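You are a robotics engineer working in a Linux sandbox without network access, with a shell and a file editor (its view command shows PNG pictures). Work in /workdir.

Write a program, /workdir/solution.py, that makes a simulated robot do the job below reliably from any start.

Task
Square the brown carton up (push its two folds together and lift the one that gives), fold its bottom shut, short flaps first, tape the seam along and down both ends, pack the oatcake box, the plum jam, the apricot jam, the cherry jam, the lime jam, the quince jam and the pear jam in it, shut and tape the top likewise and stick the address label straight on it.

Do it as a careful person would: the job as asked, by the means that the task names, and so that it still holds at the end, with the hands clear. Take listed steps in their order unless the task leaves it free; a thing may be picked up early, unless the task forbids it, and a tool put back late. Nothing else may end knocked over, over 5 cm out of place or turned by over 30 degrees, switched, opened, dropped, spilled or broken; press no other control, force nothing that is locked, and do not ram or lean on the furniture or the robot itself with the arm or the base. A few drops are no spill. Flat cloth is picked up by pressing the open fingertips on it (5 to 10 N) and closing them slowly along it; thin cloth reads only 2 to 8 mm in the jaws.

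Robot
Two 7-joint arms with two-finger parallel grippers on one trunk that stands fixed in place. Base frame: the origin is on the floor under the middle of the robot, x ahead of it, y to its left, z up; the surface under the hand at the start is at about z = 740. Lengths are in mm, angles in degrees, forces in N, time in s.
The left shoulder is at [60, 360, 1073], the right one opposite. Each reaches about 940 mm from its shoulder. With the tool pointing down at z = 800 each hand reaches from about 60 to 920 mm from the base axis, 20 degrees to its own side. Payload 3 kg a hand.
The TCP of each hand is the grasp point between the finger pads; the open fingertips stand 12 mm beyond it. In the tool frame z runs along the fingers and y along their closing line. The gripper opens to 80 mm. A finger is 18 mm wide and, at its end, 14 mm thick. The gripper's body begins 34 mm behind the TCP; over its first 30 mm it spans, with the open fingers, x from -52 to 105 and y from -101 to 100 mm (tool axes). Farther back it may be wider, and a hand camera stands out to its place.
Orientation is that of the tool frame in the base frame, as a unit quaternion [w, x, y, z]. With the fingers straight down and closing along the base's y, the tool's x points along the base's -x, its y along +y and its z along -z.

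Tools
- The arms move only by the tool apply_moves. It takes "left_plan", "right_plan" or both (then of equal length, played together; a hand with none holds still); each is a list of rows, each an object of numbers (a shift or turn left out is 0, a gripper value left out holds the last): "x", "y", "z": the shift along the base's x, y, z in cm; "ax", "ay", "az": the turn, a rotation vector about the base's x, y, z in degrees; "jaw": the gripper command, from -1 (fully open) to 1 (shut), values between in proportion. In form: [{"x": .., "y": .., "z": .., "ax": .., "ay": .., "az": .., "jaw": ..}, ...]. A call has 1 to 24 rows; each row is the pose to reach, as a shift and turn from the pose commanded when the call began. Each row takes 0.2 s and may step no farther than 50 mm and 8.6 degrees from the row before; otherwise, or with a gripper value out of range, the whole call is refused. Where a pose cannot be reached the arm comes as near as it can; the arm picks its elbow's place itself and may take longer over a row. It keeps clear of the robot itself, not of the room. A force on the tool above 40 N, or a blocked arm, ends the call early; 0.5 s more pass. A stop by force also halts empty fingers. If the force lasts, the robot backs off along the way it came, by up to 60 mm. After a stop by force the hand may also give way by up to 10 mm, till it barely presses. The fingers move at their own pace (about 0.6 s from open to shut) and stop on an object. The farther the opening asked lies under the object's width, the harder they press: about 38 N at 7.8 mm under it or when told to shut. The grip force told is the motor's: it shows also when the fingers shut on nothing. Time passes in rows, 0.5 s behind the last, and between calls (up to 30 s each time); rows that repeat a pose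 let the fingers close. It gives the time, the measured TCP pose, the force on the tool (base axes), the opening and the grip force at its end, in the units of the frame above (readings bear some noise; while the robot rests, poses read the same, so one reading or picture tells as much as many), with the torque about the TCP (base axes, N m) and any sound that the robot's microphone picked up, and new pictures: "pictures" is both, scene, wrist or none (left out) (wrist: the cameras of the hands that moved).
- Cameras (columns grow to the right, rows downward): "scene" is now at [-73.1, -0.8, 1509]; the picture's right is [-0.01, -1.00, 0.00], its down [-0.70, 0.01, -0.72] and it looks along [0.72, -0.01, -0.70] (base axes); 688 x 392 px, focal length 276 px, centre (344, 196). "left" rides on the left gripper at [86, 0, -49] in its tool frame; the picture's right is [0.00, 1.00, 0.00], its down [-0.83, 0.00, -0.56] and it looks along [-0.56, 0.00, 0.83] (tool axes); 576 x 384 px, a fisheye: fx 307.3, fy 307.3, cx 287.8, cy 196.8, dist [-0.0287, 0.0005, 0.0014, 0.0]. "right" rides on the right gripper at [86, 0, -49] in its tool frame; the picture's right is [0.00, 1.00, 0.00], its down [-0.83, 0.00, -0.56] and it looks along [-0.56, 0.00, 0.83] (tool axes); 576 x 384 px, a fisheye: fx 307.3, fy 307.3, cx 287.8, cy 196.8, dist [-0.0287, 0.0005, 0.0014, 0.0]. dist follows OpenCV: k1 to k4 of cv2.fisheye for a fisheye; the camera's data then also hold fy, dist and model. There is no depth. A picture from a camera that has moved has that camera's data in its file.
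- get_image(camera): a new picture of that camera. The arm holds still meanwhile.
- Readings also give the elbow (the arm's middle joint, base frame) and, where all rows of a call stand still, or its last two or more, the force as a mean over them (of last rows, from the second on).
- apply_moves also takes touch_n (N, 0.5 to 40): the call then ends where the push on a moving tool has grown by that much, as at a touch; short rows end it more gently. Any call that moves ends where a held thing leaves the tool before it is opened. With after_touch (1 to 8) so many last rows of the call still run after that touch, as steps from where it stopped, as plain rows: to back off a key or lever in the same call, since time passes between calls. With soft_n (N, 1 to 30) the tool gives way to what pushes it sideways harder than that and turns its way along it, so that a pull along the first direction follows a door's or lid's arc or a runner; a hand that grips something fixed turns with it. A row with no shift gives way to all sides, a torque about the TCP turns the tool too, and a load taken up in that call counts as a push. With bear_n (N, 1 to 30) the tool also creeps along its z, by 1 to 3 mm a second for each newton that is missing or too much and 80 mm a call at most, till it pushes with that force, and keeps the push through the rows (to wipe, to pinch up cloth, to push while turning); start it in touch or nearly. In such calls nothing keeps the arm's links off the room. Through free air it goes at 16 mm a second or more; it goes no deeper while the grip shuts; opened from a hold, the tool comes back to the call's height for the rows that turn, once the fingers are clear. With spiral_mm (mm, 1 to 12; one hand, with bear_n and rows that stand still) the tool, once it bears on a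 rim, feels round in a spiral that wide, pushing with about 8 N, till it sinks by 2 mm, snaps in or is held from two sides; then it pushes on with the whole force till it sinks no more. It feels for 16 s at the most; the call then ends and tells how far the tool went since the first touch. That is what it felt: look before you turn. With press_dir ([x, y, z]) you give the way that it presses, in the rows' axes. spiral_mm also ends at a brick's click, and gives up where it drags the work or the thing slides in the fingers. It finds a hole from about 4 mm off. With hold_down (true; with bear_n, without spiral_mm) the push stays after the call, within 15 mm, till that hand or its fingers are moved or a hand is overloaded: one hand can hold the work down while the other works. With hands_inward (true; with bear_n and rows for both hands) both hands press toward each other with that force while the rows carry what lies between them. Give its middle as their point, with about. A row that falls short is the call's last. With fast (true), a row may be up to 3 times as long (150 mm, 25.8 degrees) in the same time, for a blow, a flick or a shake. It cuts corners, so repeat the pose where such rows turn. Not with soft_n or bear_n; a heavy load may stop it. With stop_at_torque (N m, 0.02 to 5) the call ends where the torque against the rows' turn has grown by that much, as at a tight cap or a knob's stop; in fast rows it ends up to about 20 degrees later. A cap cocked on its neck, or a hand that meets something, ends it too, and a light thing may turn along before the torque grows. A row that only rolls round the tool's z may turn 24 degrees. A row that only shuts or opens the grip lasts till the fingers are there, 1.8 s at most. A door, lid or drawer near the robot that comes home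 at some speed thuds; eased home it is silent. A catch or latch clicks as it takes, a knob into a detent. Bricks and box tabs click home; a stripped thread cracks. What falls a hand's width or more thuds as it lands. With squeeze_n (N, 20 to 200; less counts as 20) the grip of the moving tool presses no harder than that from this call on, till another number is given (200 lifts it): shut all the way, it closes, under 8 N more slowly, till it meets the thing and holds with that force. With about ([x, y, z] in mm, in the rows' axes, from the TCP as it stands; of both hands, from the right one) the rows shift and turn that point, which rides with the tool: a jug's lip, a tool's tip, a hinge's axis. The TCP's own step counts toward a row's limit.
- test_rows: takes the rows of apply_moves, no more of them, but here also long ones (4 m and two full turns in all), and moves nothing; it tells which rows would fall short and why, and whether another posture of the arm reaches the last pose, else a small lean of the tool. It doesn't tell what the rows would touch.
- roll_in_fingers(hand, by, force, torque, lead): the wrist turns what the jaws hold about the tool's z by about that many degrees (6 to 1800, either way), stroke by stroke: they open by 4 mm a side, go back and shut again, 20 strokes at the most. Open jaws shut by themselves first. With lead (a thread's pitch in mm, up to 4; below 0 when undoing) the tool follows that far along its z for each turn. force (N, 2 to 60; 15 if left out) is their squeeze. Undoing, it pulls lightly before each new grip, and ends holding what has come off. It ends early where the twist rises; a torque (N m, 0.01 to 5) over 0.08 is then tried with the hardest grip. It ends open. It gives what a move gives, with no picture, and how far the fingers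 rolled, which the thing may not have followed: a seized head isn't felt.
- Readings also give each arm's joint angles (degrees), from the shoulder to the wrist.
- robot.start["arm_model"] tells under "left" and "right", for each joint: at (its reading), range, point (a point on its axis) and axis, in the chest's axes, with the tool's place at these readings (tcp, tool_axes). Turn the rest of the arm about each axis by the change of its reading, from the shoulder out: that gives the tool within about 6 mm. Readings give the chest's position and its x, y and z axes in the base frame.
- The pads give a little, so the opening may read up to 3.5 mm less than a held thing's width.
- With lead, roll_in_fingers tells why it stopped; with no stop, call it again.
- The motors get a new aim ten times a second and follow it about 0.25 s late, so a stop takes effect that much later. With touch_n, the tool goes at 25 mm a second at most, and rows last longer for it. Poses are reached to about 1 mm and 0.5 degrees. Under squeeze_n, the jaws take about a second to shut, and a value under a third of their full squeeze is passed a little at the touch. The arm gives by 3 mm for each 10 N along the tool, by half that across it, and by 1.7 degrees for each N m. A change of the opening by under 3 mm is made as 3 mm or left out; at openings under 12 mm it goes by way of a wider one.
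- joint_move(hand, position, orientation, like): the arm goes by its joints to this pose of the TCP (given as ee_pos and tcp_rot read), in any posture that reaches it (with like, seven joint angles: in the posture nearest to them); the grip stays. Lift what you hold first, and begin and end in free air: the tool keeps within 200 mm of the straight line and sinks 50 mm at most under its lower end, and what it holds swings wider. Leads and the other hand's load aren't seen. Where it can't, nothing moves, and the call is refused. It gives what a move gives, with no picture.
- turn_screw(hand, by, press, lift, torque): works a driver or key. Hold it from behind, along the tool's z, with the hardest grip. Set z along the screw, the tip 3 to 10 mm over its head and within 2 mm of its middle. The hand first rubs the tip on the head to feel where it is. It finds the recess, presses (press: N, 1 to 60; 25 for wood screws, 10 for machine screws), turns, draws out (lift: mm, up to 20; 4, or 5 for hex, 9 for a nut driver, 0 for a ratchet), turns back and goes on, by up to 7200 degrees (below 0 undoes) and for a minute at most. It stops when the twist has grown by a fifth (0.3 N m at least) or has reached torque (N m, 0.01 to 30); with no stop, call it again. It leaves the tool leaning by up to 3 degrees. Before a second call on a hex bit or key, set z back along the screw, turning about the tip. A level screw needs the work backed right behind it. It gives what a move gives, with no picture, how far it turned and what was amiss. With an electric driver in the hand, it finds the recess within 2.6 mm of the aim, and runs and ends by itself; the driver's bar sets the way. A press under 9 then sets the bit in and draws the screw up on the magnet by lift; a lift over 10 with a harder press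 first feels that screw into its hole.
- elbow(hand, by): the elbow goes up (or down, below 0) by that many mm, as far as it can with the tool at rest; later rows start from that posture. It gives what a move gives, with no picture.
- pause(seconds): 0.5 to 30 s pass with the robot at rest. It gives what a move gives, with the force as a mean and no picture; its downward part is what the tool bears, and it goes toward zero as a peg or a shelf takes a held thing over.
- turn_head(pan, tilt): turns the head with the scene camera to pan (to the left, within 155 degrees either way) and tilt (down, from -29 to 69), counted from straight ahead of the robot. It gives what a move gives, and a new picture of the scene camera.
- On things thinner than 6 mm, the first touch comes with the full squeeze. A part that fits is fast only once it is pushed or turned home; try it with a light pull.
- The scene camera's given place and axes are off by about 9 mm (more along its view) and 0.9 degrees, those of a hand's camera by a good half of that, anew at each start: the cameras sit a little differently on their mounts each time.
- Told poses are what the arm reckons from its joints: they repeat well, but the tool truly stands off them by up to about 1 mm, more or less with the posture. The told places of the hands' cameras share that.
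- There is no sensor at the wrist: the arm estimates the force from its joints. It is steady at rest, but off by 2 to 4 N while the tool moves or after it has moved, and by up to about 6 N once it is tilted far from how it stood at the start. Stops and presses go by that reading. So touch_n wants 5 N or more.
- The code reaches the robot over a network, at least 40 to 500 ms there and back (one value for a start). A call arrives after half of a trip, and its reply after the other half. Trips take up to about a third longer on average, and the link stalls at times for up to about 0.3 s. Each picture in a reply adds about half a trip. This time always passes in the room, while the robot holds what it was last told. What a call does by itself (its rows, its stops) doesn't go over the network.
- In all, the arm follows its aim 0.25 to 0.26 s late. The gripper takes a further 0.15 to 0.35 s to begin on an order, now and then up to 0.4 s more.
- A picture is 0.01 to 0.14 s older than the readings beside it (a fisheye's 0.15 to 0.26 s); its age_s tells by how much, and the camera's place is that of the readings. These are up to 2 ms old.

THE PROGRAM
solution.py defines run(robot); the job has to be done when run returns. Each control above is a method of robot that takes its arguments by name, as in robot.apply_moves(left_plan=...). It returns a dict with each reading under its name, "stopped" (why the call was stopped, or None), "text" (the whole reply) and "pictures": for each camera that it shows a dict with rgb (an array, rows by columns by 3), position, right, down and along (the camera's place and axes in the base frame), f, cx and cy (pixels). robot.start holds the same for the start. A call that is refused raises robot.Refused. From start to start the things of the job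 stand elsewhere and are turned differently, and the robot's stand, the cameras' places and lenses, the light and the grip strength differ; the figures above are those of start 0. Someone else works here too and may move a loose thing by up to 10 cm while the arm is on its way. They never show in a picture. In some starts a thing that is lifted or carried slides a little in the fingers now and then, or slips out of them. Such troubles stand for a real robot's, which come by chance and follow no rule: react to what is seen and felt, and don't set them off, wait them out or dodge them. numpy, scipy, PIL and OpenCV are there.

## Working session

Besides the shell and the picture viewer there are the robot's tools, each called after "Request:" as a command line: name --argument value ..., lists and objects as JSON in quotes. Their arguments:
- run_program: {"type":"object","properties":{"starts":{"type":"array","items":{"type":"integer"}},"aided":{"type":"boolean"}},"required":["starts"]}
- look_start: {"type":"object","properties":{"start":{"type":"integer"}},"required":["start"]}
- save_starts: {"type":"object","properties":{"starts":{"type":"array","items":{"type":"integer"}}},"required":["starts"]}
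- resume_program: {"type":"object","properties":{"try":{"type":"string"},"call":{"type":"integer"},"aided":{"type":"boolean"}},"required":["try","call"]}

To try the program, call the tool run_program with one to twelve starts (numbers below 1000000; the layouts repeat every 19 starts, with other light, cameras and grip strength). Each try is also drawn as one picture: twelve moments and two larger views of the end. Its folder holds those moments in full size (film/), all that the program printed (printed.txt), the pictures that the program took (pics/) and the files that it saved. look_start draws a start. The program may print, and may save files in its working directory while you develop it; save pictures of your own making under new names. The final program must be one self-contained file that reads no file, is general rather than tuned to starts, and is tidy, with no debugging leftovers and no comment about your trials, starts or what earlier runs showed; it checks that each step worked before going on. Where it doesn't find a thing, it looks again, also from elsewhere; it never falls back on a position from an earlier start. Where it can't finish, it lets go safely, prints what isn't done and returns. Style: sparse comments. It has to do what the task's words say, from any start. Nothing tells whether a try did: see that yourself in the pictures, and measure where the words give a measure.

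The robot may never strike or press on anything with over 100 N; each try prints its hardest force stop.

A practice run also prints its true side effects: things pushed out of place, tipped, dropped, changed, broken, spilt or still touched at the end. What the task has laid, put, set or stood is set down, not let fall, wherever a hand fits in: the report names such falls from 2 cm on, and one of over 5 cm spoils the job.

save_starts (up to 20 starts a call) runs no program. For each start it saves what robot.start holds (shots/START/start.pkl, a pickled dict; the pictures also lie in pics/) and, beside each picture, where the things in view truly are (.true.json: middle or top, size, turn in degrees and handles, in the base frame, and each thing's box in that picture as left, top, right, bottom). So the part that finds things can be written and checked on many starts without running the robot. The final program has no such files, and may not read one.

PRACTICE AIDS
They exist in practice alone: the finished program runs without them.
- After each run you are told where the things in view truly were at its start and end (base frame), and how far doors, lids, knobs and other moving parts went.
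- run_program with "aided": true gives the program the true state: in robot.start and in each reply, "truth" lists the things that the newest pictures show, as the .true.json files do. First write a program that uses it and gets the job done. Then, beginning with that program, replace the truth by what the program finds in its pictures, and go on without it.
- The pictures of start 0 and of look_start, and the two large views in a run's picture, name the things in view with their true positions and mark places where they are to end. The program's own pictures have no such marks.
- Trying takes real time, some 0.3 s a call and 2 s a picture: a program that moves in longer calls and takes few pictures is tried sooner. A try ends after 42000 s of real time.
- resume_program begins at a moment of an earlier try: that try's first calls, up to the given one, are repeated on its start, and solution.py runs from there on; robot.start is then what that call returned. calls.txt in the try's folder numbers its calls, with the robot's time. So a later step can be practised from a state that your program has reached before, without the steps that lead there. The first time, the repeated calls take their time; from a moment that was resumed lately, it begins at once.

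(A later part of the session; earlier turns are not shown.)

```bash
cd /workdir/src; sed -n 1,330p p6_job.py
```

```text
# ---------------------------------------------------------------- the job

SURVEY = ((20, 300, 1080, 0, 0), (130, 220, 1040, 55, 8), (100, 370, 940, 0, 8),
          (170, 340, 1080, -90, 12), (240, 330, 1020, -170, 8))
CAMERA = vec(86, 0, -49)
SHOULDERS = {h: vec(60, side * 360, 1073) for h, side in SIDES.items()}
TURN_UP = dict(low=TABLE + 88.5, high=TABLE + 135.5, rolls=(30, -60), dips=(12, 12), carry=TABLE + 172)
TURN_OVER = dict(low=TABLE + 107, high=TABLE + 82, rolls=(180, 0), dips=(-12, -3, -.1, -.1, .1, .1, 4, 13), carry=TABLE + 180)
SPREAD, HALF_SHUT, SHUT = [-58, -58, -18, -18], [87, 87, 44, 44], [90] * 4
# Jars at one end of the carton: x, y, the hand's yaw, its pitch on the jar, and the jar's tilt on the way in.
SLOTS = (54, 79, 0, -4, 14), (-54, 79, 180, -4, 14), (0, 72, 0, -12, 0)
TAPING_POSTURE = vec(61, 4, -42, 139, -156, 53, -4)


def stretch(hand, p, R):
    """How far the wrist must at least be from the shoulder; 719 is a straight arm."""
    x, y, z = (p - SHOULDERS[hand]) @ R
    return np.hypot(np.hypot(x, y) - 88, z - 210)


def footprint(frame, path):
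    """The places on the table over which a hand comes lower than the goods' tops."""
    P = np.concatenate([frame.points(p + hand_points(w) @ R.T) for p, R, w in path])
    return P[P[:, 2] < JAR_TOP + 15] * (1, 1, 0) + UP * TABLE


def grasps(kind, pitches, cants=(0,)):
    """Ways to hold a thing, in its own frame."""
    if kind is GUN:
        return [(vec(-pitch * .8 * (pitch > 0), 0, TABLE + 29), Ry(-pitch) @ DOWN, 56) for pitch in pitches]
    return [(Rz(yaw) @ vec(-6 * np.sign(pitch) * (abs(pitch) > 45), 0, kind.top - 3 - np.clip(abs(pitch) - 12, 0, 30) / 6),
             Rz(yaw) @ Rx(cant) @ Ry(-pitch) @ DOWN, opening)
            for opening, pitch, cant, yaw in product((80, 64), pitches, cants, range(0, 360, 10 if kind is JAR else 180))]


def is_far(gun):
    """Whether a tape gun that lies there is out of reach for a grasp straight from above."""
    return stretch(RIGHT, *gun.pose(*grasps(GUN, [4])[0])[:2]) > 704


class Job:
    def __init__(self, robot):
        self.robot, self.bot = robot, Pilot(robot)
        self.green, self.mounts = {}, {h: np.zeros(6) for h in SIDES}
        self.held, self.gun_home, self.views = {}, None, []

    # ---- looking

    def look(self, *hands):
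        """Views from hands' cameras. Pictures lag, so the arms first come to rest."""
        self.robot.pause(seconds=.5)
        pictures = {h: self.robot.get_image(camera=h)['pictures'][h] for h in hands}
        for h, picture in pictures.items():
            if h not in self.green:
                self.green[h] = table_colour(picture)
        return [View(picture, self.green[h], self.mounts[h]) for h, picture in pictures.items()]

    def survey(self):
        bot = self.bot
        bot.table, bot.half_width = find_table([View(p, table_colour(p), np.zeros(6)) for p in self.robot.start['pictures'].values()])
        views = {h: [] for h in SIDES}
        for x, y, z, yaw, pitch in SURVEY:
            bot.travel({h: [(vec(x, s * y, z), Rz(s * yaw) @ Ry(pitch) @ DOWN, 80)] for h, s in SIDES.items()}, bot.table)
            for h, view in zip(SIDES, self.look(*SIDES)):
                views[h].append(view)
        every = views[LEFT] + views[RIGHT]
        area = bot.table.moved(300, 0), 760, 1240
        self.box, self.label, self.gun, self.carton = (Thing(k, k.search(every, *area)[0][1]) for k in (BOX, LABEL, GUN, FLAT))
        bot.things = [self.box, self.label, self.gun, self.carton]

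        def lids():
            found = JAR.search(every, bot.table.moved(230, 0), 500, 1200, count=12)
            return [Frame(f.x, f.y, 0) for score, f in found if score > .4 and bot.gap(f.at(0, 0, TABLE)) > 12]

        self.mounts = calibrate(views, lids()[:6])
        bot.table, bot.half_width = find_table(every)
        jars = [Thing(JAR, f) for f in (JAR.fit(every, f) for f in lids()) if f][:6]
        for thing in bot.things:
            thing.frame = thing.kind.fit(every, thing.frame) or thing.frame
        if len(jars) < 6:
            raise Trouble('not all jars are in sight')
        self.goods = [self.box] + name_jams(every, jars)
        bot.things += jars
        self.settle()

    def settle(self):
        x = self.bot.table.x + 92
        y = -3 - .6 * (x - 620)
        spare = np.clip(y - self.bot.table.y + self.bot.half_width - 475, 0, 25)
        self.work = Frame(x, y - spare, -6 - spare / 6)
        self.gun_spot = Frame(755, self.work.y - 255, 0)
        self.slide = self.best_slide()

    def refind(self, thing, views, size=260):
        """Finds a thing at or near its last place. Tells whether it was found."""
        places = [f for score, f in thing.kind.search(views, thing.frame, size + 160, size + 160, count=4)
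                  if score > .4 and f.distance(thing.frame) < size / 2 and self.bot.gap(f.at(0, 0, thing.kind.top - 15), thing) > 5]
        for place in [thing.frame] * (thing.kind is GUN) + places:
            frame = thing.kind.fit(views, place)
            if frame:
                thing.frame = frame
                return True
        return False

    def look_for(self, hand, thing):
        for z, back, yaw in ((960, 50, 0), (1040, 110, 30), (1040, 110, -30)):
            self.bot.travel({hand: [(vec(min(thing.frame.x - back, 760), np.clip(thing.frame.y, -380, 440), z), Rz(yaw) @ DOWN, 80)]})
            if self.refind(thing, self.look(hand), 400):
                return
        raise Trouble(f'the {thing.name} is not to be found')

    def inspect(self, shape, angles):
        """Looks at the carton from its ends and finds its place and the angles of its shape."""
        for higher in 0, 90, 150:
            z = max(shape(angles)[..., 2].max() + 110, TABLE + 290) + higher
            posts = {h: self.carton.frame.pose((0, side * 250, z), crosswise(side, 14)) for h, side in SIDES.items()}
            self.bot.travel({h: [(np.clip(p, (0, -330, 0), (760, 400, 2000)), R, 80)] for h, (p, R) in posts.items()})
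            self.views = self.look(*SIDES)
            frame, found, match = self.fit_carton(shape, angles, range(0, 139, 6) if shape is lying else range(-72, 91, 6))
            if match > .45:
                self.carton.frame, self.carton.blocks = frame, bounds(shape(found))
                return found
        raise Trouble('the carton is not as it should be')

    def fit_carton(self, shape, angles, choices=()):
        return fit_carton(self.views, self.carton.frame, shape, angles, choices)

    # ---- picking and placing

    def choose(self, hand, options, thing):
        """The best of some (frame, grasp) pairs for a hand, or None."""
        bot, ranked = self.bot, []
        for rank, (frame, grasp) in enumerate(options):
            p, R, opening = frame.pose(*grasp)
            room = min(bot.room_along(hand, [(p + UP * z, R) for z in (0, 20, 50, 100)], opening=opening, skip=thing),
                       (p + BODY @ R.T)[:, 2].min() - TABLE - 10)
            twist = abs(lean_and_yaw(hand, R) - lean_and_yaw(hand, bot.aim[hand][1]))[2]
            if room > 2 and stretch(hand, p, R) < 716:
                ranked.append((min(room, 20) - max(0, stretch(hand, p, R) - 670) / 3 - twist / 25
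                               - norm(lean_and_yaw(hand, R)[:2]) / 3 + opening / 4, rank))
        for _, rank in sorted(ranked, reverse=True)[:16]:
            frame, grasp = options[rank]
            if bot.plan(hand, [frame.pose(*offset(grasp, 0, 0, z)) for z in (45, 0, 45)]).margin > 5:
                return options[rank]
        return None

    def pick(self, hand, thing, pitches, cants=(0,)):
        bot = self.bot
        width, squeeze = {JAR: (49, 20), BOX: (39, 20), GUN: (22, 200)}[thing.kind]
        for _ in range(6):
            choice = self.choose(hand, [(thing.frame, g) for g in grasps(thing.kind, pitches, cants)], thing)
            if choice is None:
                return False
            planned, grasp = choice
            bot.travel({hand: [offset(grasp, 0, 0, z) for z in (45, 0, 45)]}, planned)
            bot.glide({hand: planned.pose(*offset(grasp[:2], 0, 0, max(45, 94 - grasp[1][2] @ CAMERA)))})
            if not self.refind(thing, self.look(hand)):
                self.look_for(hand, thing)
                continue
            if thing.kind is not GUN:
                thing.frame = thing.frame.moved(0, 0, wrap(planned.yaw - thing.frame.yaw) if thing.kind is JAR
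                                                else 180 * round(wrap(planned.yaw - thing.frame.yaw) / 180))
            if thing.frame.distance(planned) > 10 or abs(wrap(thing.frame.yaw - planned.yaw)) > 8:
                continue
            bot.play({hand: [offset(grasp, 0, 0, 30)]}, thing.frame)
            if not bot.feel(hand, thing.frame.at(*grasp[0]), 9) and abs(bot.grip(hand, 0, squeeze_n=squeeze) - width) < 6:
                bot.things.remove(thing)
                closing = grasp[1][:, 1]
                grasp = grasp[0], turn(np.degrees(np.cross(closing, unit(closing * (1, 1, 0))))) @ grasp[1], grasp[2]
                self.held[hand] = thing, grasp
                bot.load[hand] = (thing.corners() - grasp[0]) @ grasp[1]
                bot.shift({hand: UP * 88}, step=16)
                return True
            bot.grip(hand, grasp[2])
            bot.shift({hand: UP * 45}, step=20)
        raise Trouble(f'the {thing.name} cannot be picked up')

    def put(self, hand, frame, pose, play, clear, blind):
        """Lowers what a hand holds till it stands, with the tool at a pose, and lets go. Tells if there was room."""
        bot = self.bot
        bot.travel({hand: [offset(pose[:2], 0, 0, z) for z in (clear, 0, clear)]}, frame)
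        if blind:
            bot.play({hand: [offset(pose[:2], 0, 0, clear - blind)]}, frame, step=12, rest=1)
        bot.feel(hand, frame.at(*pose[0]) - 3 * UP, 7)
        if bot.pose(hand)[0][2] > pose[0][2] + 18:
            bot.play({hand: [offset(pose[:2], 0, 0, clear)]}, frame, step=20)
            return False
        bot.grip(hand, min(80, bot.width(hand) + play))
        del self.held[hand]
        bot.load[hand] = np.zeros((0, 3))
        bot.shift({hand: UP * 30}, step=12)
        bot.shift({hand: UP * (clear - 25)})
        return True

    def put_on_table(self, hand, frames):
        """Stands what a hand holds at one of some places, else where it came from. Tells if it got to one."""
        thing, grasp = self.held[hand]
        for options in frames, [thing.frame]:
            while choice := self.choose(hand, [(f, (*grasp[:2], self.bot.width(hand) + 18)) for f in options], thing):
                if self.put(hand, choice[0], grasp, 14, 88, 0):
                    thing.frame = choice[0]
                    self.bot.things.append(thing)
                    return options is frames
                options[:] = [f for f in options if f.distance(choice[0]) > 70]
        raise Trouble(f'no place for the {thing.name}')

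    def handle(self, hand, errand):
        """Does an errand with a thing in the hand, and begins anew when that slips out."""
        for _ in range(4):
            try:
                return errand()
            except Slipped:
                require(hand in self.held, 'a hand lost its hold')
                thing, _ = self.held.pop(hand)
                self.bot.load[hand] = np.zeros((0, 3))
                self.bot.grip(hand, 80)
                thing.frame = Frame(*self.bot.pose(hand)[0][:2], thing.frame.yaw)
                self.bot.things.append(thing)
                self.look_for(hand, thing)
        raise Trouble('things keep slipping out of the fingers')

    def look_over(self):
        """Makes sure of where the loose things are now."""
        self.bot.travel({h: [(vec(40, s * 310, 1050), DOWN, 80)] for h, s in SIDES.items()}, self.bot.table)
        views = dict(zip(SIDES, self.look(*SIDES)))
        for thing in self.bot.things:
            seen, known = [views[self.hand_for(thing)]], thing.frame
            if thing is not self.carton and not thing.kind.fit(seen, known):
                if self.refind(thing, seen) and thing.frame.distance(known) < 15:
                    thing.frame = known

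    def hand_for(self, thing):
        return LEFT if thing.frame.y > self.work.y else RIGHT

    def squaring_paths(self, slide):
        """Both hands' waypoints for opening the flat carton and for standing it up."""
        flat = self.carton.frame
        return {h: [flat.pose(*w) for w in sum(opening_legs(side, 0, slide), [])]
                + sum(tumbling_legs(side, flat.moved(*slide).moved(0, -47), self.work, **TURN_UP), [])
                for h, side in SIDES.items()}

    def best_slide(self):
        """How the carton should slide while it is opened, so that the hands reach it and keep off the tools."""
        def cost(slide):
            paths = self.squaring_paths(slide)
            P = footprint(BASE, paths[LEFT] + paths[RIGHT])
            from_edge = self.bot.table.local(self.carton.frame.moved(*slide).at(0, -47, 0))[0]
            wrists = self.bot.table.local(np.array([p - 295 * R[:, 2] for p, R, _ in paths[LEFT] + paths[RIGHT]]))
            return (max([695] + [stretch(h, *w[:2]) for h in SIDES for w in paths[h]]) + norm(slide) / 100
                    + max(0, abs(wrists[:, 1]).max() + 15 - self.bot.half_width)
                    + max(0, 20 - min(thing.gap(P).min() for thing in (self.gun, self.label))) + max(0, 115 - from_edge))

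        if cost((0, 0, 0)) < 698:
            return 0, 0, 0
        return min(product((0, -35, -70), (30, 0, -30, -60, -90, -120), vec(0, -.5, -1) * self.carton.frame.yaw), key=cost)

    def swept(self, squaring):
        """The places on the table that the hands and the carton will pass."""
        P = [[self.work.at(x, y, TABLE) for x in np.linspace(-95, 95, 6) for y in np.linspace(-130, 130, 8)],
             footprint(self.gun.frame, grasps(GUN, [24 if is_far(self.gun.frame) else 0]))]
        if is_far(self.gun.frame):
            P += [footprint(self.gun_spot, grasps(GUN, [0, 24])), self.gun_spot.points(self.gun.corners()[::2])]
        for side in SIDES.values():
            P += [footprint(self.work, sum(tuck_legs(side, RIM), [])),
                  footprint(BASE, sum(tumbling_legs(side, self.work, self.work, **TURN_OVER), []))]
        if squaring:
            P += [footprint(BASE, path) for path in self.squaring_paths(self.slide).values()]
            for frame, half in (self.carton.frame, 215), (self.carton.frame.moved(*self.slide).moved(0, -47), 130):
                P += [[frame.at(x, y, TABLE) for x in np.linspace(-136, 136, 9) for y in np.linspace(-half, half, 9)]]
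        return np.concatenate(P)

    def loose(self):
        return [t for t in self.goods if t in self.bot.things]

    def stand_aside(self, thing, keep_free):
        hand = self.hand_for(thing)
        if self.box in self.loose() and thing is not self.box:
            keep_free = np.r_[keep_free, footprint(self.box.frame, grasps(BOX, [0]))]

        def errand():
            if not (self.pick(hand, thing, (0, 15, -15, 30, -30, 42, -42, -52))
                    or self.pick(hand, thing, (0, 30, -30, 42, -42, -50), (-14, 14))):
                return False
            return self.put_on_table(hand, self.free_places(hand, thing, keep_free))

        return self.handle(hand, errand)

    def make_room(self, squaring=True):
        """Stands goods aside that are in the way, or that will be hard to reach."""
        moved = False
        for _ in range(14):
            swept = self.swept(squaring)
            awkward = [t for t in self.loose()
                       if t.gap(swept).min() < 18 or norm((t.frame.origin - SHOULDERS[self.hand_for(t)])[:2]) > 790]
            if awkward:
                moved = any(self.stand_aside(thing, swept) for thing in awkward)
                require(moved, f'the {awkward[0].name} is out of reach')
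            elif moved:
                self.look_over()
                moved = False
            else:
                return

    def fetch(self, hand, thing, pitch):
        """Picks a thing up as it has to be held for packing; first moves it or a neighbour if need be."""
        for _ in range(4):
            if self.pick(hand, thing, (pitch,)):
                return
            ring = thing.frame.points(np.r_[disc(0, 0, TABLE, 60)[0], [UP * TABLE]])
            near = sorted(self.loose(), key=lambda t: t.frame.distance(thing.frame))
            if not any(self.stand_aside(t, ring) for t in near[:3]):
                break
        raise Trouble(f'the {thing.name} is out of reach')

    def move_gun(self, place):
        def errand():
            require(self.pick(RIGHT, self.gun, (18, 24, 30)), 'the tape gun is out of reach')
            self.gun_home = self.gun_home or self.gun.frame
            self.put_on_table(RIGHT, [place])

        self.handle(RIGHT, errand)

    def take_gun(self):
        for _ in range(3):
            self.make_room(False)
            if is_far(self.gun.frame):
                self.move_gun(self.gun_spot)
            if self.pick(RIGHT, self.gun, (0, 4)):
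                self.gun_home = self.gun_home or self.gun.frame
                return
```

```bash
cd /workdir/src; sed -n 330,640p p6_job.py
```

```text
                return
        raise Trouble('the tape gun is out of reach')

    def return_gun(self):
        def errand():
            if RIGHT in self.held:
                self.put_on_table(RIGHT, [self.gun.frame])

        self.handle(RIGHT, errand)
        if self.gun.frame.distance(self.gun_home) > 25 or abs(wrap(self.gun.frame.yaw - self.gun_home.yaw)) > 15:
            self.move_gun(self.gun_home)

    def free_places(self, hand, thing, keep_free):
        """Some good places for a thing on one hand's side, in all its turns."""
        bot, places = self.bot, []
        foot = thing.corners()[::2]
        for x in np.arange(35, 420, 12):
            for y in np.arange(bot.half_width - 48, -100, -12):
                for yaw in (0,) if thing.kind is JAR else (0, 45, 90, 135):
                    frame = bot.table.moved(x, SIDES[hand] * y, yaw)
                    reach = norm((frame.origin - SHOULDERS[hand])[:2])
                    if reach > 780 or (frame.y > self.work.y) != (hand == LEFT):
                        continue
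                    spare = Thing(thing.kind, frame).gap(keep_free).min()
                    if spare > 22:
                        room = min(bot.gap(frame.points(foot)).min(), bot.table.local(frame.points(foot))[:, 0].min() + 10)
                        if room > 10:
                            places.append((min(room, 40) + min(spare, 40) / 2 - max(0, reach - 750) / 2
                                           - frame.distance(thing.frame) / 25, frame))
        apart = []
        for _, f in sorted(places, key=lambda place: -place[0]):
            if len(apart) < 9 and all(f.distance(g) > 30 for g in apart):
                apart.append(f)
        return [f.moved(0, 0, yaw) for f in apart for yaw in range(0, 360, 30 if thing.kind is JAR else 180)]

    # ---- the steps

    def begin(self, legs, *args, hands=SIDES, like=None, frame=None):
        """Travels to where a manoeuvre on the carton starts; gives its legs, ready to play."""
        legs = {h: legs(SIDES[h], *args) for h in hands}
        self.bot.travel({h: sum(legs[h], []) for h in hands}, frame or self.carton.frame, like)
        return [dict(zip(hands, leg)) for leg in zip(*legs.values())]

    def back_out(self):
        for shift in (0, 10, 25), (0, 20, 15), (0, 0, 100):
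            with suppress(Stopped):
                self.bot.shift({h: vec(*shift) * (1, side, 1) for h, side in SIDES.items()}, self.carton.frame, step=12)

    def perform(self, legs, *args, steps):
        """Plays a manoeuvre of both hands, and backs out of it if they are stopped."""
        try:
            for leg, step in zip(self.begin(legs, *args), steps):
                self.bot.play(leg, self.carton.frame, step=step, degrees=8, rest=2)
        except Stopped:
            self.back_out()

    def square(self):
        angle = 0
        for _ in range(4):
            try:
                self.open_out(angle)
            except Stopped:
                self.back_out()
            angle = self.inspect(lying, [85])[0]
            if abs(angle - 90) < 14:
                return
            angle = 0 if angle < 6 else min(angle, 80)
        raise Trouble('the carton does not stay square')

    def open_out(self, angle):
        """Opens the carton well past square, since its creases spring back."""
        bot = self.bot
        for last_try in False, False, True:
            frame, slide = self.carton.frame, (0, 0, 0) if angle else self.slide
            down, meet, lift, let_go, over, to_stop, back = self.begin(opening_legs, angle, slide)
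            bot.play(down, frame, step=20)
            if angle or last_try or lies_flat_at(self.look(*SIDES), frame):
                break
            self.inspect(lying, [0])
            self.slide = self.best_slide()
            self.look_over()
            self.make_room()
        bot.play(meet, frame, step=8)
        bot.play(lift, frame, step=5, degrees=4, rest=2)
        self.carton.frame = frame.moved(*slide).moved(0, 25 * (1 - cos(angle)) - 47)
        bot.play({RIGHT: let_go[RIGHT]}, frame, step=3)
        bot.play({LEFT: let_go[LEFT]}, frame, step=25)
        bot.play(over, frame, step=6, rest=1)
        with suppress(Stopped):
            bot.play({RIGHT: to_stop[RIGHT]}, frame, step=5, touch_n=10)
        bot.play(back, frame, step=10)

    def tumble(self, how, shape, angles):
        """Takes the carton between both hands, turns it and sets it down at the work place."""
        bot = self.bot
        for _ in range(3):
            frame = self.carton.frame
            with suppress(Stopped):
                near, meet, carry, release, away = self.begin(lambda side: tumbling_legs(side, frame, self.work, **how), frame=BASE)
                bot.play(near, step=30)
                bot.play(meet, step=4)
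                bot.play({h: [clasp(side, frame, how['low'], how['rolls'][0], how['dips'][0])] for h, side in SIDES.items()},
                         step=3, rest=2)
                if (bot.force(LEFT) - bot.force(RIGHT)) @ frame.R[:, 1] / 2 > 9:
                    break
            self.back_out()
            self.inspect(shape, angles)
        else:
            raise Trouble('the hands get no hold on the carton')
        bot.play(carry, step=14, degrees=6)
        self.carton.frame = self.work
        try:
            bot.play(release, step=3)
            bot.play(away)
        except Stopped:
            self.back_out()

    def shut(self, shape, rim, angles):
        """Folds the short flaps in, then the long ones over them, creasing each so that it stays."""
        for _ in range(9):
            angles = self.inspect(shape, angles)
            short, long = min(angles[:2]), min(angles[2:])
            if short > 70 and long > 35:
                return
            if short > 70 and long > 13:
                self.perform(crease_long_legs, rim, steps=(40, 8, 10, 30))
                angles = HALF_SHUT
            elif short > 35:
                self.perform(tuck_legs, rim, steps=(40, 8, 40, 8, 20))
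                angles = [85, 85, 25, 25]
            else:
                self.perform(crease_short_legs, rim, short - 2, steps=(40, 12, 25))
                angles = [50, 50, *angles[2:]]
        raise Trouble('the flaps do not stay folded')

    def tape(self, shape, rim):
        angles = HALF_SHUT
        for _ in range(2):
            if self.carton.frame.distance(self.work) > 10 or abs(self.carton.frame.yaw - self.work.yaw) > 2.5:
                self.tumble(dict(low=rim - 20, high=rim - 20, rolls=(0, 0), dips=(12, 12), carry=rim - 20), shape, angles)
                self.inspect(shape, angles)
            self.run_tape(shape, rim)
            angles = self.inspect(shape, SHUT)
            if min(angles[2:]) > 78 and tape_gaps(self.views, self.carton.frame, rim + LID) == 0:
                return
        raise Trouble('the tape does not hold the seam')

    def run_tape(self, shape, rim):
        bot, frame = self.bot, self.carton.frame

        def get_ready():
            self.take_gun()
            near, shut, *holding = self.begin(hold_legs, rim, hands=[LEFT])
            bot.play(near, frame)
            bot.play(shut, frame, rest=2)
            self.carton.blocks = bounds(shape(SHUT))
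            grasp = self.held[RIGHT][1]
            lean = next((lean for lean in (36, 30, 24) if bot.plan(
                RIGHT, [frame.pose(*w) for w in sum(taping_legs(-1, grasp, rim + LID, lean), [])], TAPING_POSTURE).margin > 10), 18)
            return holding + self.begin(taping_legs, grasp, rim + LID, lean, hands=[RIGHT], like=TAPING_POSTURE)

        ease, aside, back, stay, leave, down, meet, up, *_ = self.handle(RIGHT, get_ready)
        bot.play(down, frame, rest=2)
        tare = bot.force(RIGHT)[2]
        bot.play(meet, frame, step=4, rest=2)
        bot.play(up, frame, step=5, degrees=3, rest=2)
        sink = bot.press({RIGHT: -UP}, lambda: bot.force(RIGHT)[2] - tare, 9, 5.6, 5)
        first, second, end, cut, away = ({RIGHT: leg} for leg in taping_legs(-1, self.held[RIGHT][1], rim + LID, short=sink)[3:])
        bot.play(first, frame, step=8, rest=2)
        bot.play(ease, frame, step=4)
        bot.play(aside, frame)
        bot.play(second, frame, step=8, degrees=4, rest=2)
        bot.play(back, frame)
        bot.play(stay, frame, step=5, rest=2)
        bot.play(end, frame, step=5, rest=2)
        bot.play(cut, frame, step=8, degrees=3)
        bot.play(leave, frame)
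        self.handle(RIGHT, lambda: RIGHT in self.held and bot.play(away, frame))
        self.return_gun()

    def spread(self):
        """Bends the top flaps outward, so that the hands fit in."""
        angles = [0] * 4
        for _ in range(6):
            angles = self.inspect(TOP_UP, angles)
            if max(angles[:2]) > -42:
                self.perform(spread_short_legs, steps=(25, 10, 25))
                angles = [*SPREAD[:2], *angles[2:]]
            elif max(angles[2:]) > -11:
                self.perform(spread_long_legs, steps=(25, 10, 25))
                angles = SPREAD
            else:
                return
        raise Trouble('the top flaps do not stay open')

    def pack(self):
        """The box goes in the middle, and three jars at each end."""
        slots = {side: list(SLOTS) for side in SIDES.values()}
        for thing in self.goods:
            hand = self.hand_for(thing)
            side = SIDES[hand] if slots[SIDES[hand]] else -SIDES[hand]
            slot = (28, 0, 0, 0, 0) if thing is self.box else slots[side].pop(0)
            require(any(self.handle(hand, lambda: self.stow(hand, thing, side, *slot)) for _ in range(3)),
                    f'the {thing.name} does not go in')

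    def stow(self, hand, thing, side, x, y, yaw, pitch, tilt):
        bot, frame = self.bot, self.carton.frame
        self.fetch(hand, thing, pitch)
        if thing is self.box:
            pose = vec(x, y, BOX_TOP + 1), DOWN
        else:
            lean = Rx(side * 10) @ Rz(yaw) @ Ry(-tilt)
            foot = vec(x, side * y, TABLE + 8 + 25 * norm(lean[2, :2]))
            pose = foot + lean @ UP * (self.held[hand][1][0][2] - TABLE), lean @ Ry(-pitch) @ DOWN
        stowed = self.put(hand, frame, pose, 7, 190, 120)
        if stowed:
            bot.travel({hand: [(vec(0, SIDES[hand] * 250, TABLE + 290), DOWN, 80)]}, frame)
        else:
            self.put_on_table(hand, self.free_places(hand, thing, frame.at(0, 0, TABLE)))
            self.inspect(TOP_UP, SPREAD)
        return stowed

    def peel_label(self):
        bot = self.bot
        near, scoop, peel, lift = peeling_legs()
        for _ in range(4):
            planned = self.label.frame = Frame(self.label.frame.x, self.label.frame.y, wrap(self.label.frame.yaw, 180, bot.table.yaw))
            bot.travel({LEFT: [(*w, 26) for w in near + scoop + lift]}, planned)
            bot.play({LEFT: near}, planned)
            if not self.refind(self.label, self.look(LEFT)):
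                self.look_for(LEFT, self.label)
            elif self.label.frame.distance(planned) < 10:
                frame = self.label.frame.moved(0, 0, 180 * round((planned.yaw - self.label.frame.yaw) / 180))
                bot.play({LEFT: scoop}, frame, step=5, rest=1)
                bot.grip(LEFT, 0, squeeze_n=20)
                with suppress(Slipped):
                    bot.play({LEFT: peel}, frame, step=4)
                bot.play({LEFT: lift}, frame, step=15)
                if not LABEL.fit(self.look(LEFT), frame):
                    return
        raise Trouble('the label does not come off its stand')

    def stick_label(self):
        bot, frame = self.bot, self.carton.frame
        self.peel_label()
        bot.load[LEFT] = np.array([(0, 0, 110)])
        near, lay, off, away = self.begin(labelling_legs, hands=[LEFT])
        bot.play(near, frame, step=15, rest=3)
        with suppress(Slipped):
            bot.play(lay, frame, step=6, rest=1)
        bot.load[LEFT] = np.zeros((0, 3))
        bot.grip(LEFT, 12)
        bot.play(off, frame, step=5)
        bot.play(away, frame, step=15)
        place = self.find_stuck_label()
        spots = [(vec(x, 0, RIM + LID + 12), Rz(90 * np.sign(place.yaw)).T @ crosswise(1, 0), 30) for x in (-38, 0, 38)]
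        bot.travel({LEFT: [offset(w, 0, 0, z) for w in spots for z in (30, 0)]}, place)
        for spot in spots:
            bot.play({LEFT: [offset(spot, 0, 0, 12)]}, place)
            require(bot.feel(LEFT, place.at(*spot[0]) - 6 * UP, 7), 'the label is not pressed on')
            bot.shift({LEFT: 14 * UP}, step=10)
        require(abs(wrap(self.find_stuck_label().yaw - self.carton.frame.yaw, 90)) < 8, 'the label is not straight')

    def find_stuck_label(self):
        self.inspect(TOP_UP, SHUT)
        place = STUCK_LABEL.fit(self.views, STUCK_LABEL.search(self.views, self.carton.frame, 260, 320)[0][1])
        require(place, 'the label is not on the carton')
        return place

    def steps(self):
        return (('looking round', self.survey),
                ('making room', self.make_room),
                ('squaring the carton', self.square),
                ('standing it bottom up', lambda: self.tumble(TURN_UP, lying, [85])),
                ('shutting the bottom', lambda: self.shut(BOTTOM_UP, HIGH_RIM, [0] * 4)),
                ('taping the bottom', lambda: self.tape(BOTTOM_UP, HIGH_RIM)),
                ('turning it over', lambda: self.tumble(TURN_OVER, BOTTOM_UP, SHUT)),
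                ('spreading the top flaps', self.spread),
                ('packing', self.pack),
                ('shutting the top', lambda: self.shut(TOP_UP, RIM, SPREAD)),
                ('taping the top', lambda: self.tape(TOP_UP, RIM)),
                ('sticking the label on', self.stick_label),
                ('drawing the hands back', self.look_over))


    def give_up(self):
        """Sets down what the hands hold and draws them back."""
        bot = self.bot

        def set_down(hand):
            self.put_on_table(hand, self.free_places(hand, self.held[hand][0], self.work.at(0, 0, TABLE)))

        def draw_back(hand):
            bot.travel({hand: [(vec(520, SIDES[hand] * 290, 1060), DOWN)]})

        for hand, act in [*product(self.held, [set_down]), *product(SIDES, [draw_back])]:
            with suppress(Trouble, self.robot.Refused):
                act(hand)


def run(robot):
    job = Job(robot)
    names, steps = zip(*job.steps())
    for i, step in enumerate(steps):
        try:
            step()
        except (Trouble, robot.Refused) as trouble:
            print(f'Stopped: {trouble}. Not done:', ', '.join(names[i:]))
            job.give_up()
            return
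    print('The carton is packed, taped and labelled.')
```

```bash
cd /workdir/src; cat p2_view.py
```

```text
# ---------------------------------------------------------------- cameras

def ramp(value, zero, one):
    return np.clip((value - zero) / (one - zero), 0, 1)


def log_colours(rgb):
    """Redness and blueness against green, and brightness."""
    r, g, b = np.log(cv2.GaussianBlur(rgb, (0, 0), .7) + 3).transpose(2, 0, 1)
    return np.dstack([r - g, b - g, g])


def table_colour(picture):
    """The largest greenish surface in a picture; all colours are judged against it."""
    colours = log_colours(cv2.blur(np.asarray(picture['rgb'], np.float32), (5, 5))).reshape(-1, 3)
    colours = colours[colours[:, 2] > 3.8]
    green = np.median(colours[colours[:, 0] < np.percentile(colours[:, 0], 8)], 0)
    for _ in range(4):
        green = np.median(colours[(abs(colours - green)[:, :2] < .05).all(1)], 0)
    return green


COLOURS = {
    'green': lambda r, b, light: ramp(abs(r), .11, .06) * ramp(b, .12, .06) * ramp(light, -1.5, -1.2),
    'gold': lambda r, b, light: np.maximum(ramp(r, .14, .26) * ramp(b, -.3, -.42) * ramp(b, -1.05, -.9),
                                           ramp(light, .45, .6) * ramp(b - r, -.08, -.2)),
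    'yellow': lambda r, b, light: ramp(r, .1, .22) * ramp(b, -.75, -.98),
    'brown': lambda r, b, light: ramp(r - b / 2, .2, .36) * ramp(b, -.95, -.75),
    'blue': lambda r, b, light: ramp(b - r / 2, .22, .42),
    'white': lambda r, b, light: ramp(light, -.05, .25) * ramp(b, -.02, .05) * ramp(r, .03, .1),
}


class View:
    """A picture with its camera; mount is the camera's true shift and turn from its told place."""

    def __init__(self, picture, green, mount):
        self.rgb = np.asarray(picture['rgb'], np.float32)
        self.colours = (log_colours(self.rgb) - green).astype(np.float32)
        self.fields = {}
        self.focal = vec(picture['f'], picture.get('fy', picture['f']))
        self.centre = vec(picture['cx'], picture['cy'])
        self.dist = picture['dist'] if picture.get('model') == 'fisheye' else None
        self.told = vec(*picture['position']), Rotation.from_matrix(
            np.c_[picture['right'], picture['down'], picture['along']]).as_matrix()
        self.seat(mount)
        self.clear = np.ones(self.rgb.shape[:2], np.float32)
        if self.dist is not None:
            v, u = np.indices(self.clear.shape)
            off = abs(u - self.centre[0])
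            self.clear[(v > self.centre[1] + 58) & (off > 75) | (np.hypot(off, v - self.centre[1]) > 310)] = 0

    def seat(self, mount):
        self.position = self.told[0] + self.told[1] @ mount[:3]
        self.axes = self.told[1] @ turn(mount[3:])

    def bend(self, t):
        return 1 + sum(k * t ** (2 * i + 2) for i, k in enumerate(self.dist))

    def project(self, P):
        Q = (P - self.position) @ self.axes
        if self.dist is None:
            return self.centre + self.focal * Q[..., :2] / np.maximum(Q[..., 2:], 1e-6)
        r = np.hypot(Q[..., :1], Q[..., 1:2]) + 1e-9
        t = np.arctan2(r, Q[..., 2:])
        return self.centre + self.focal * Q[..., :2] * t * self.bend(np.minimum(t, 1.4)) / r

    def rays(self, pixels):
        flat = (pixels - self.centre) / self.focal
        t = r = np.linalg.norm(flat, axis=-1, keepdims=True) + 1e-9
        for _ in range(4):
            t = r / self.bend(t)
        return np.concatenate([flat / r * np.sin(t), np.cos(t)], -1) @ self.axes.T

    def field(self, colour):
        if colour not in self.fields:
            self.fields[colour] = COLOURS[colour](*self.colours.transpose(2, 0, 1)).astype(np.float32)
        return self.fields[colour]

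    def edges(self, pixels, outward, colour, reach):
        """Where a colour ends along these lines in the picture, and how clearly."""
        steps = np.arange(-reach - 4, reach + 4.1, .5)
        lines = pixels[:, None] + outward[:, None] * steps[:, None]
        profile = sample(self.field(colour), lines)
        drop = cv2.filter2D(profile, -1, vec(*[1] * 6, 0, 0, 0, *[-1] * 6)[None] / 6) - abs(steps) / reach / 12
        drop[:, abs(steps) > reach] = -1
        rough = drop.argmax(1)
        rows = np.arange(len(pixels))
        change = np.linalg.norm(np.gradient(cv2.blur(sample(self.rgb, lines), (3, 1)), axis=1), axis=2)
        weights = change ** 3 * np.exp(-((steps - steps[rough, None]) / 2) ** 2) + 1e-9
        found = pixels + outward * ((weights @ steps) / weights.sum(1))[:, None]
        return found, drop[rows, rough] * sample(self.clear, found[None])[0]


def sample(image, pixels):
    pixels = pixels.astype(np.float32)
    return cv2.remap(image, pixels[..., 0], pixels[..., 1], cv2.INTER_LINEAR)


def overhead(views, colour, frame, xs, ys, z):
    """A map of one colour at one height, the mean of all views, and where it is seen at all."""
    P = frame.points(np.dstack([*np.meshgrid(xs, ys), np.full((len(ys), len(xs)), z)]))
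    total, seen = 0, 0
    for view in views:
        pixels, rays = view.project(P), view.position - P
        weight = sample(view.clear, pixels) * ramp(rays[..., 2] / np.linalg.norm(rays, axis=2), .2, .9) ** 2
        total, seen = total + weight * sample(view.field(colour), pixels), seen + weight
    return (total / np.maximum(seen, 1e-3)).astype(np.float32), seen > 1e-3


def normals(view, P, along, out):
    """The picture's unit directions across an edge, pointing to the side of out."""
    pixels = view.project(P)
    across = (view.project(P + along) - pixels) @ np.array([[0, 1], [-1, 0]])
    across *= np.sign(((view.project(P + out) - pixels) * across).sum(1, keepdims=True))
    return pixels, across / (np.linalg.norm(across, axis=1, keepdims=True) + 1e-9)


# ---------------------------------------------------------------- things on the table

def disc(x, y, z, radius):
    N = np.array([vec(cos(a), sin(a), 0) for a in range(0, 360, 10)])
    return vec(x, y, z) + radius * N, N


def oblong(x, y, z, length, width, trim=5):
    P, N = [], []
    for angle, half, side in ((0, length, width), (90, width, length), (180, length, width), (270, width, length)):
        for t in np.linspace(trim - side / 2, side / 2 - trim, max(3, min(24, int(side / 5)))):
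            P.append(vec(x, y, z) + Rz(angle) @ vec(half / 2, t, 0))
            N.append(Rz(angle)[:, 0])
    return np.array(P), np.array(N)


class Kind:
    """How a thing looks from above (rims of one colour) and the room it takes.

    A rim that is not flat counts only where it faces away from the camera.
    A block is (x, y, half length, half width, corner radius, top)."""

    def __init__(self, name, colour, rims, flat, yaws, blocks):
        self.name, self.colour, self.rims, self.yaws, self.blocks = name, colour, rims, yaws, blocks
        self.P, self.N = (np.concatenate(parts) for parts in zip(*rims))
        self.rim = np.concatenate([np.full(len(rim[0]), k) for k, rim in enumerate(rims)])
        self.flat = np.array(flat)[self.rim]
        self.top = self.P[:, 2].mean()

    def stencil(self, yaw, cell):
        half = int(np.linalg.norm(self.P[:, :2], axis=1).max() / cell) + 6
        mask = np.zeros((2 * half + 1,) * 2, np.uint8)
        for P, _ in self.rims:
            cv2.fillPoly(mask, [np.int32(((P @ Rz(yaw).T)[:, :2] / cell + half) * 16)], 1, shift=4)
        inner = cv2.erode(mask, np.ones((3, 3)))
        ring = cv2.dilate(mask, np.ones((9, 9))) - cv2.dilate(mask, np.ones((3, 3)))
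        return (inner / inner.sum() - ring / ring.sum()).astype(np.float32)

    def search(self, views, frame, length, width, count=1, cell=3):
        """The best places for it in an oblong round a frame, as (score, frame)."""
        xs, ys = np.arange(-length / 2, length / 2, cell), np.arange(-width / 2, width / 2, cell)
        plan, _ = overhead(views, self.colour, frame, xs, ys, self.top)
        scores = np.array([cv2.filter2D(plan, -1, self.stencil(yaw, cell), borderType=cv2.BORDER_CONSTANT)
                           for yaw in self.yaws])
        found = []
        for _ in range(count):
            k, j, i = np.unravel_index(scores.argmax(), scores.shape)
            found.append((float(scores[k, j, i]), frame.moved(xs[i], ys[j], self.yaws[k])))
            scores[:, np.hypot(*np.meshgrid(xs - xs[i], ys - ys[j])) < 42] = -1
        return found

    def sightings(self, view, frame, reach):
        """Rim points with the pixels where they are seen; which points these are, and which were looked for."""
        P, N = frame.points(self.P), self.N @ frame.R.T
        pixels, outward = normals(view, P, np.cross(UP, N), N)
        rays = P - view.position
        rays /= np.linalg.norm(rays, axis=1, keepdims=True)
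        due = (self.flat | ((rays * N).sum(1) > -.05)) & (rays[:, 2] < -.3) & (sample(view.clear, pixels[None])[0] > .9)
        found, strength = view.edges(pixels, outward, self.colour, reach)
        good = due & (strength > .4)
        return (self.P[good], found[good], outward[good]), good, due

    def fit(self, views, frame, reaches=(10, 5, 3)):
        """Moves a frame onto the rims in the pictures. Gives it, or None unless each rim matches."""
        for reach in reaches:
            seen, good, due = zip(*(self.sightings(view, frame, reach) for view in views))
            if np.sum(good) < 8:
                return None
            result = least_squares(
                lambda x: np.concatenate([misses(view, frame.moved(*x), *s) for view, s in zip(views, seen)]),
                np.zeros(3 if len(self.yaws) > 1 else 2), loss='cauchy', f_scale=reach / 4)
            frame = frame.moved(*result.x)
        on, near, wanted = self.rim[np.nonzero(good)[1]], abs(result.fun) < 2.2, self.rim[np.nonzero(due)[1]]
        return frame if all(near[on == k].sum() > max(4, (wanted == k).sum() / 2) for k in range(len(self.rims))) else None


def misses(view, frame, P, found, outward):
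    return ((view.project(frame.points(P)) - found) * outward).sum(1)


JAR_TOP, BOX_TOP, LABEL_TOP = TABLE + 64, TABLE + 60, TABLE + 75
JAR = Kind('jar', 'gold', [disc(0, 0, JAR_TOP, 22.1)], [False], [0], [(0, 0, 0, 0, 25, JAR_TOP)])
BOX = Kind('oatcake box', 'yellow', [oblong(0, 0, BOX_TOP, 100, 40)], [False], range(-90, 90, 5),
           [(0, 0, 50, 20, 0, BOX_TOP)])
LABEL = Kind('label', 'white', [oblong(0, 0, LABEL_TOP, 114, 76)], [True], range(-90, 90, 5),
             [(26, 0, 59, 60, 0, LABEL_TOP)])
STUCK_LABEL = Kind('label', 'white', [oblong(0, 0, TABLE + 105, 114, 76)], [True], range(-90, 90, 5), [])
GUN = Kind('tape gun', 'blue', [oblong(-44.4, 0, TABLE + 43.7, 131, 21, 7), disc(79, 27, TABLE + 55, 37)], [False, True],
           range(-180, 180, 5),
           [(-46, 0, 64, 11, 0, TABLE + 45), (79, 26, 0, 0, 55, TABLE + 58), (155, -25, 30, 10, 12, TABLE + 55)])
FLAT = Kind('flat carton', 'brown', [oblong(0, 0, TABLE + 9, 268, 410)], [False], range(-60, 60, 2),
            [(0, 0, 136, 205, 0, TABLE + 14)])


class Thing:
    def __init__(self, kind, frame):
        self.kind, self.frame, self.name, self.blocks = kind, frame, kind.name, kind.blocks

    def corners(self):
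        return np.array([(x + i * (length + radius * .85), y + j * (width + radius * .85), z)
                         for x, y, length, width, radius, top in self.blocks
                         for i in (-1, 0, 1) for j in (-1, 0, 1) for z in (TABLE, top)])

    def gap(self, P):
        Q = self.frame.local(P)
        gap = np.inf
        for x, y, length, width, radius, top in self.blocks:
            beside = np.linalg.norm(np.maximum(abs(Q[..., :2] - (x, y)) - (length, width), 0), axis=-1) - radius
            over = Q[..., 2] - top
            gap = np.minimum(gap, np.where((beside > 0) & (over > 0), np.hypot(beside, over), np.maximum(beside, over)))
        return gap


def find_table(views):
    """The frame at the middle of the table's near edge, with x into the table, and its half width."""
    xs, ys = np.arange(-200, 1500, 5), np.arange(-1300, 1300, 5)
    plan, _ = overhead(views, 'green', BASE, xs, ys, TABLE)
    mask = cv2.morphologyEx(np.uint8(cv2.blur(plan, (3, 3)) > .5), cv2.MORPH_OPEN, np.ones((7, 7)))
    _, parts, stats, _ = cv2.connectedComponentsWithStats(mask)
    j, i = np.nonzero((stats[:, cv2.CC_STAT_AREA] > 1500)[parts] & (mask > 0))
    if not len(i):
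        raise Trouble('no table in sight')
    P = np.c_[xs[i], ys[j], 0 * i]
    rect = cv2.minAreaRect(np.float32(P[:, :2]))
    frame = Frame(0, 0, wrap(rect[2], 90, about=bearing(rect[0])))
    low, high = frame.local(P).min(0), frame.local(P).max(0)
    return frame.moved(low[0], (low[1] + high[1]) / 2), (high[1] - low[1]) / 2


def calibrate(views, jars):
    """Finds how each hand's camera sits on its mount from the jars' lids, seen from all sides."""
    hands = list(views)
    spread = np.tile(vec(4, 4, 4, .4, .4, .4), len(hands))
    x = np.r_[0 * spread, np.ravel([(f.x, f.y) for f in jars])]

    def place(x):
        for hand, mount in zip(hands, x[:len(spread)].reshape(-1, 6)):
            for view in views[hand]:
                view.seat(mount)
        return [Frame(*xy, 0) for xy in x[len(spread):].reshape(-1, 2)]

    def residuals(x):
        frames = place(x)
        return np.concatenate([x[:len(spread)] / spread] + [misses(view, frames[k], *s) / 2 for view, k, s in seen])

    seen = []
    for view in sum(views.values(), []):
        for k, rough in enumerate(jars):
            score, frame = JAR.search([view], rough, 96, 96)[0]
            frame = JAR.fit([view], frame) if score > .5 and frame.distance(rough) < 22 else None
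            if frame is not None:
                seen.append((view, k, JAR.sightings(view, frame, 3)[0]))
    for scale in (5, .7):
        x = least_squares(residuals, x, loss='cauchy', f_scale=scale, x_scale='jac').x
    place(x)
    return dict(zip(hands, x[:len(spread)].reshape(-1, 6)))


JAMS = {'plum': (.30, .08, -1.35), 'apricot': (.42, -.40, -.83), 'cherry': (.53, -.03, -1.15),
        'lime': (-.03, -.40, -.64), 'quince': (.60, -.16, -.96), 'pear': (.19, -.41, -.42)}


def name_jams(views, jars):
    """Names the jars by the colour under their lids, and gives them in the order of packing."""
    costs = []
    for jar in jars:
        P, N = disc(jar.frame.x, jar.frame.y, JAR_TOP - 19, 24)
        colours = [np.mean(list(JAMS.values()), 0)]
        for view in views:
            rays = (view.position - P) / np.linalg.norm(view.position - P, axis=1, keepdims=True)
            pixels = view.project(P)[None]
            seen = ((rays * N).sum(1) > .4) & (rays[:, 2] > .55) & (sample(view.clear, pixels)[0] > .9)
            colours += list(sample(view.colours, pixels)[0][seen])
        costs.append((((np.median(colours, 0) - list(JAMS.values())) * (1, 1, .4)) ** 2).sum(1))
    jars = [jars[i] for i in linear_sum_assignment(np.transpose(costs))[1]]
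    for jar, name in zip(jars, JAMS):
        jar.name = name + ' jam'
    return jars
```

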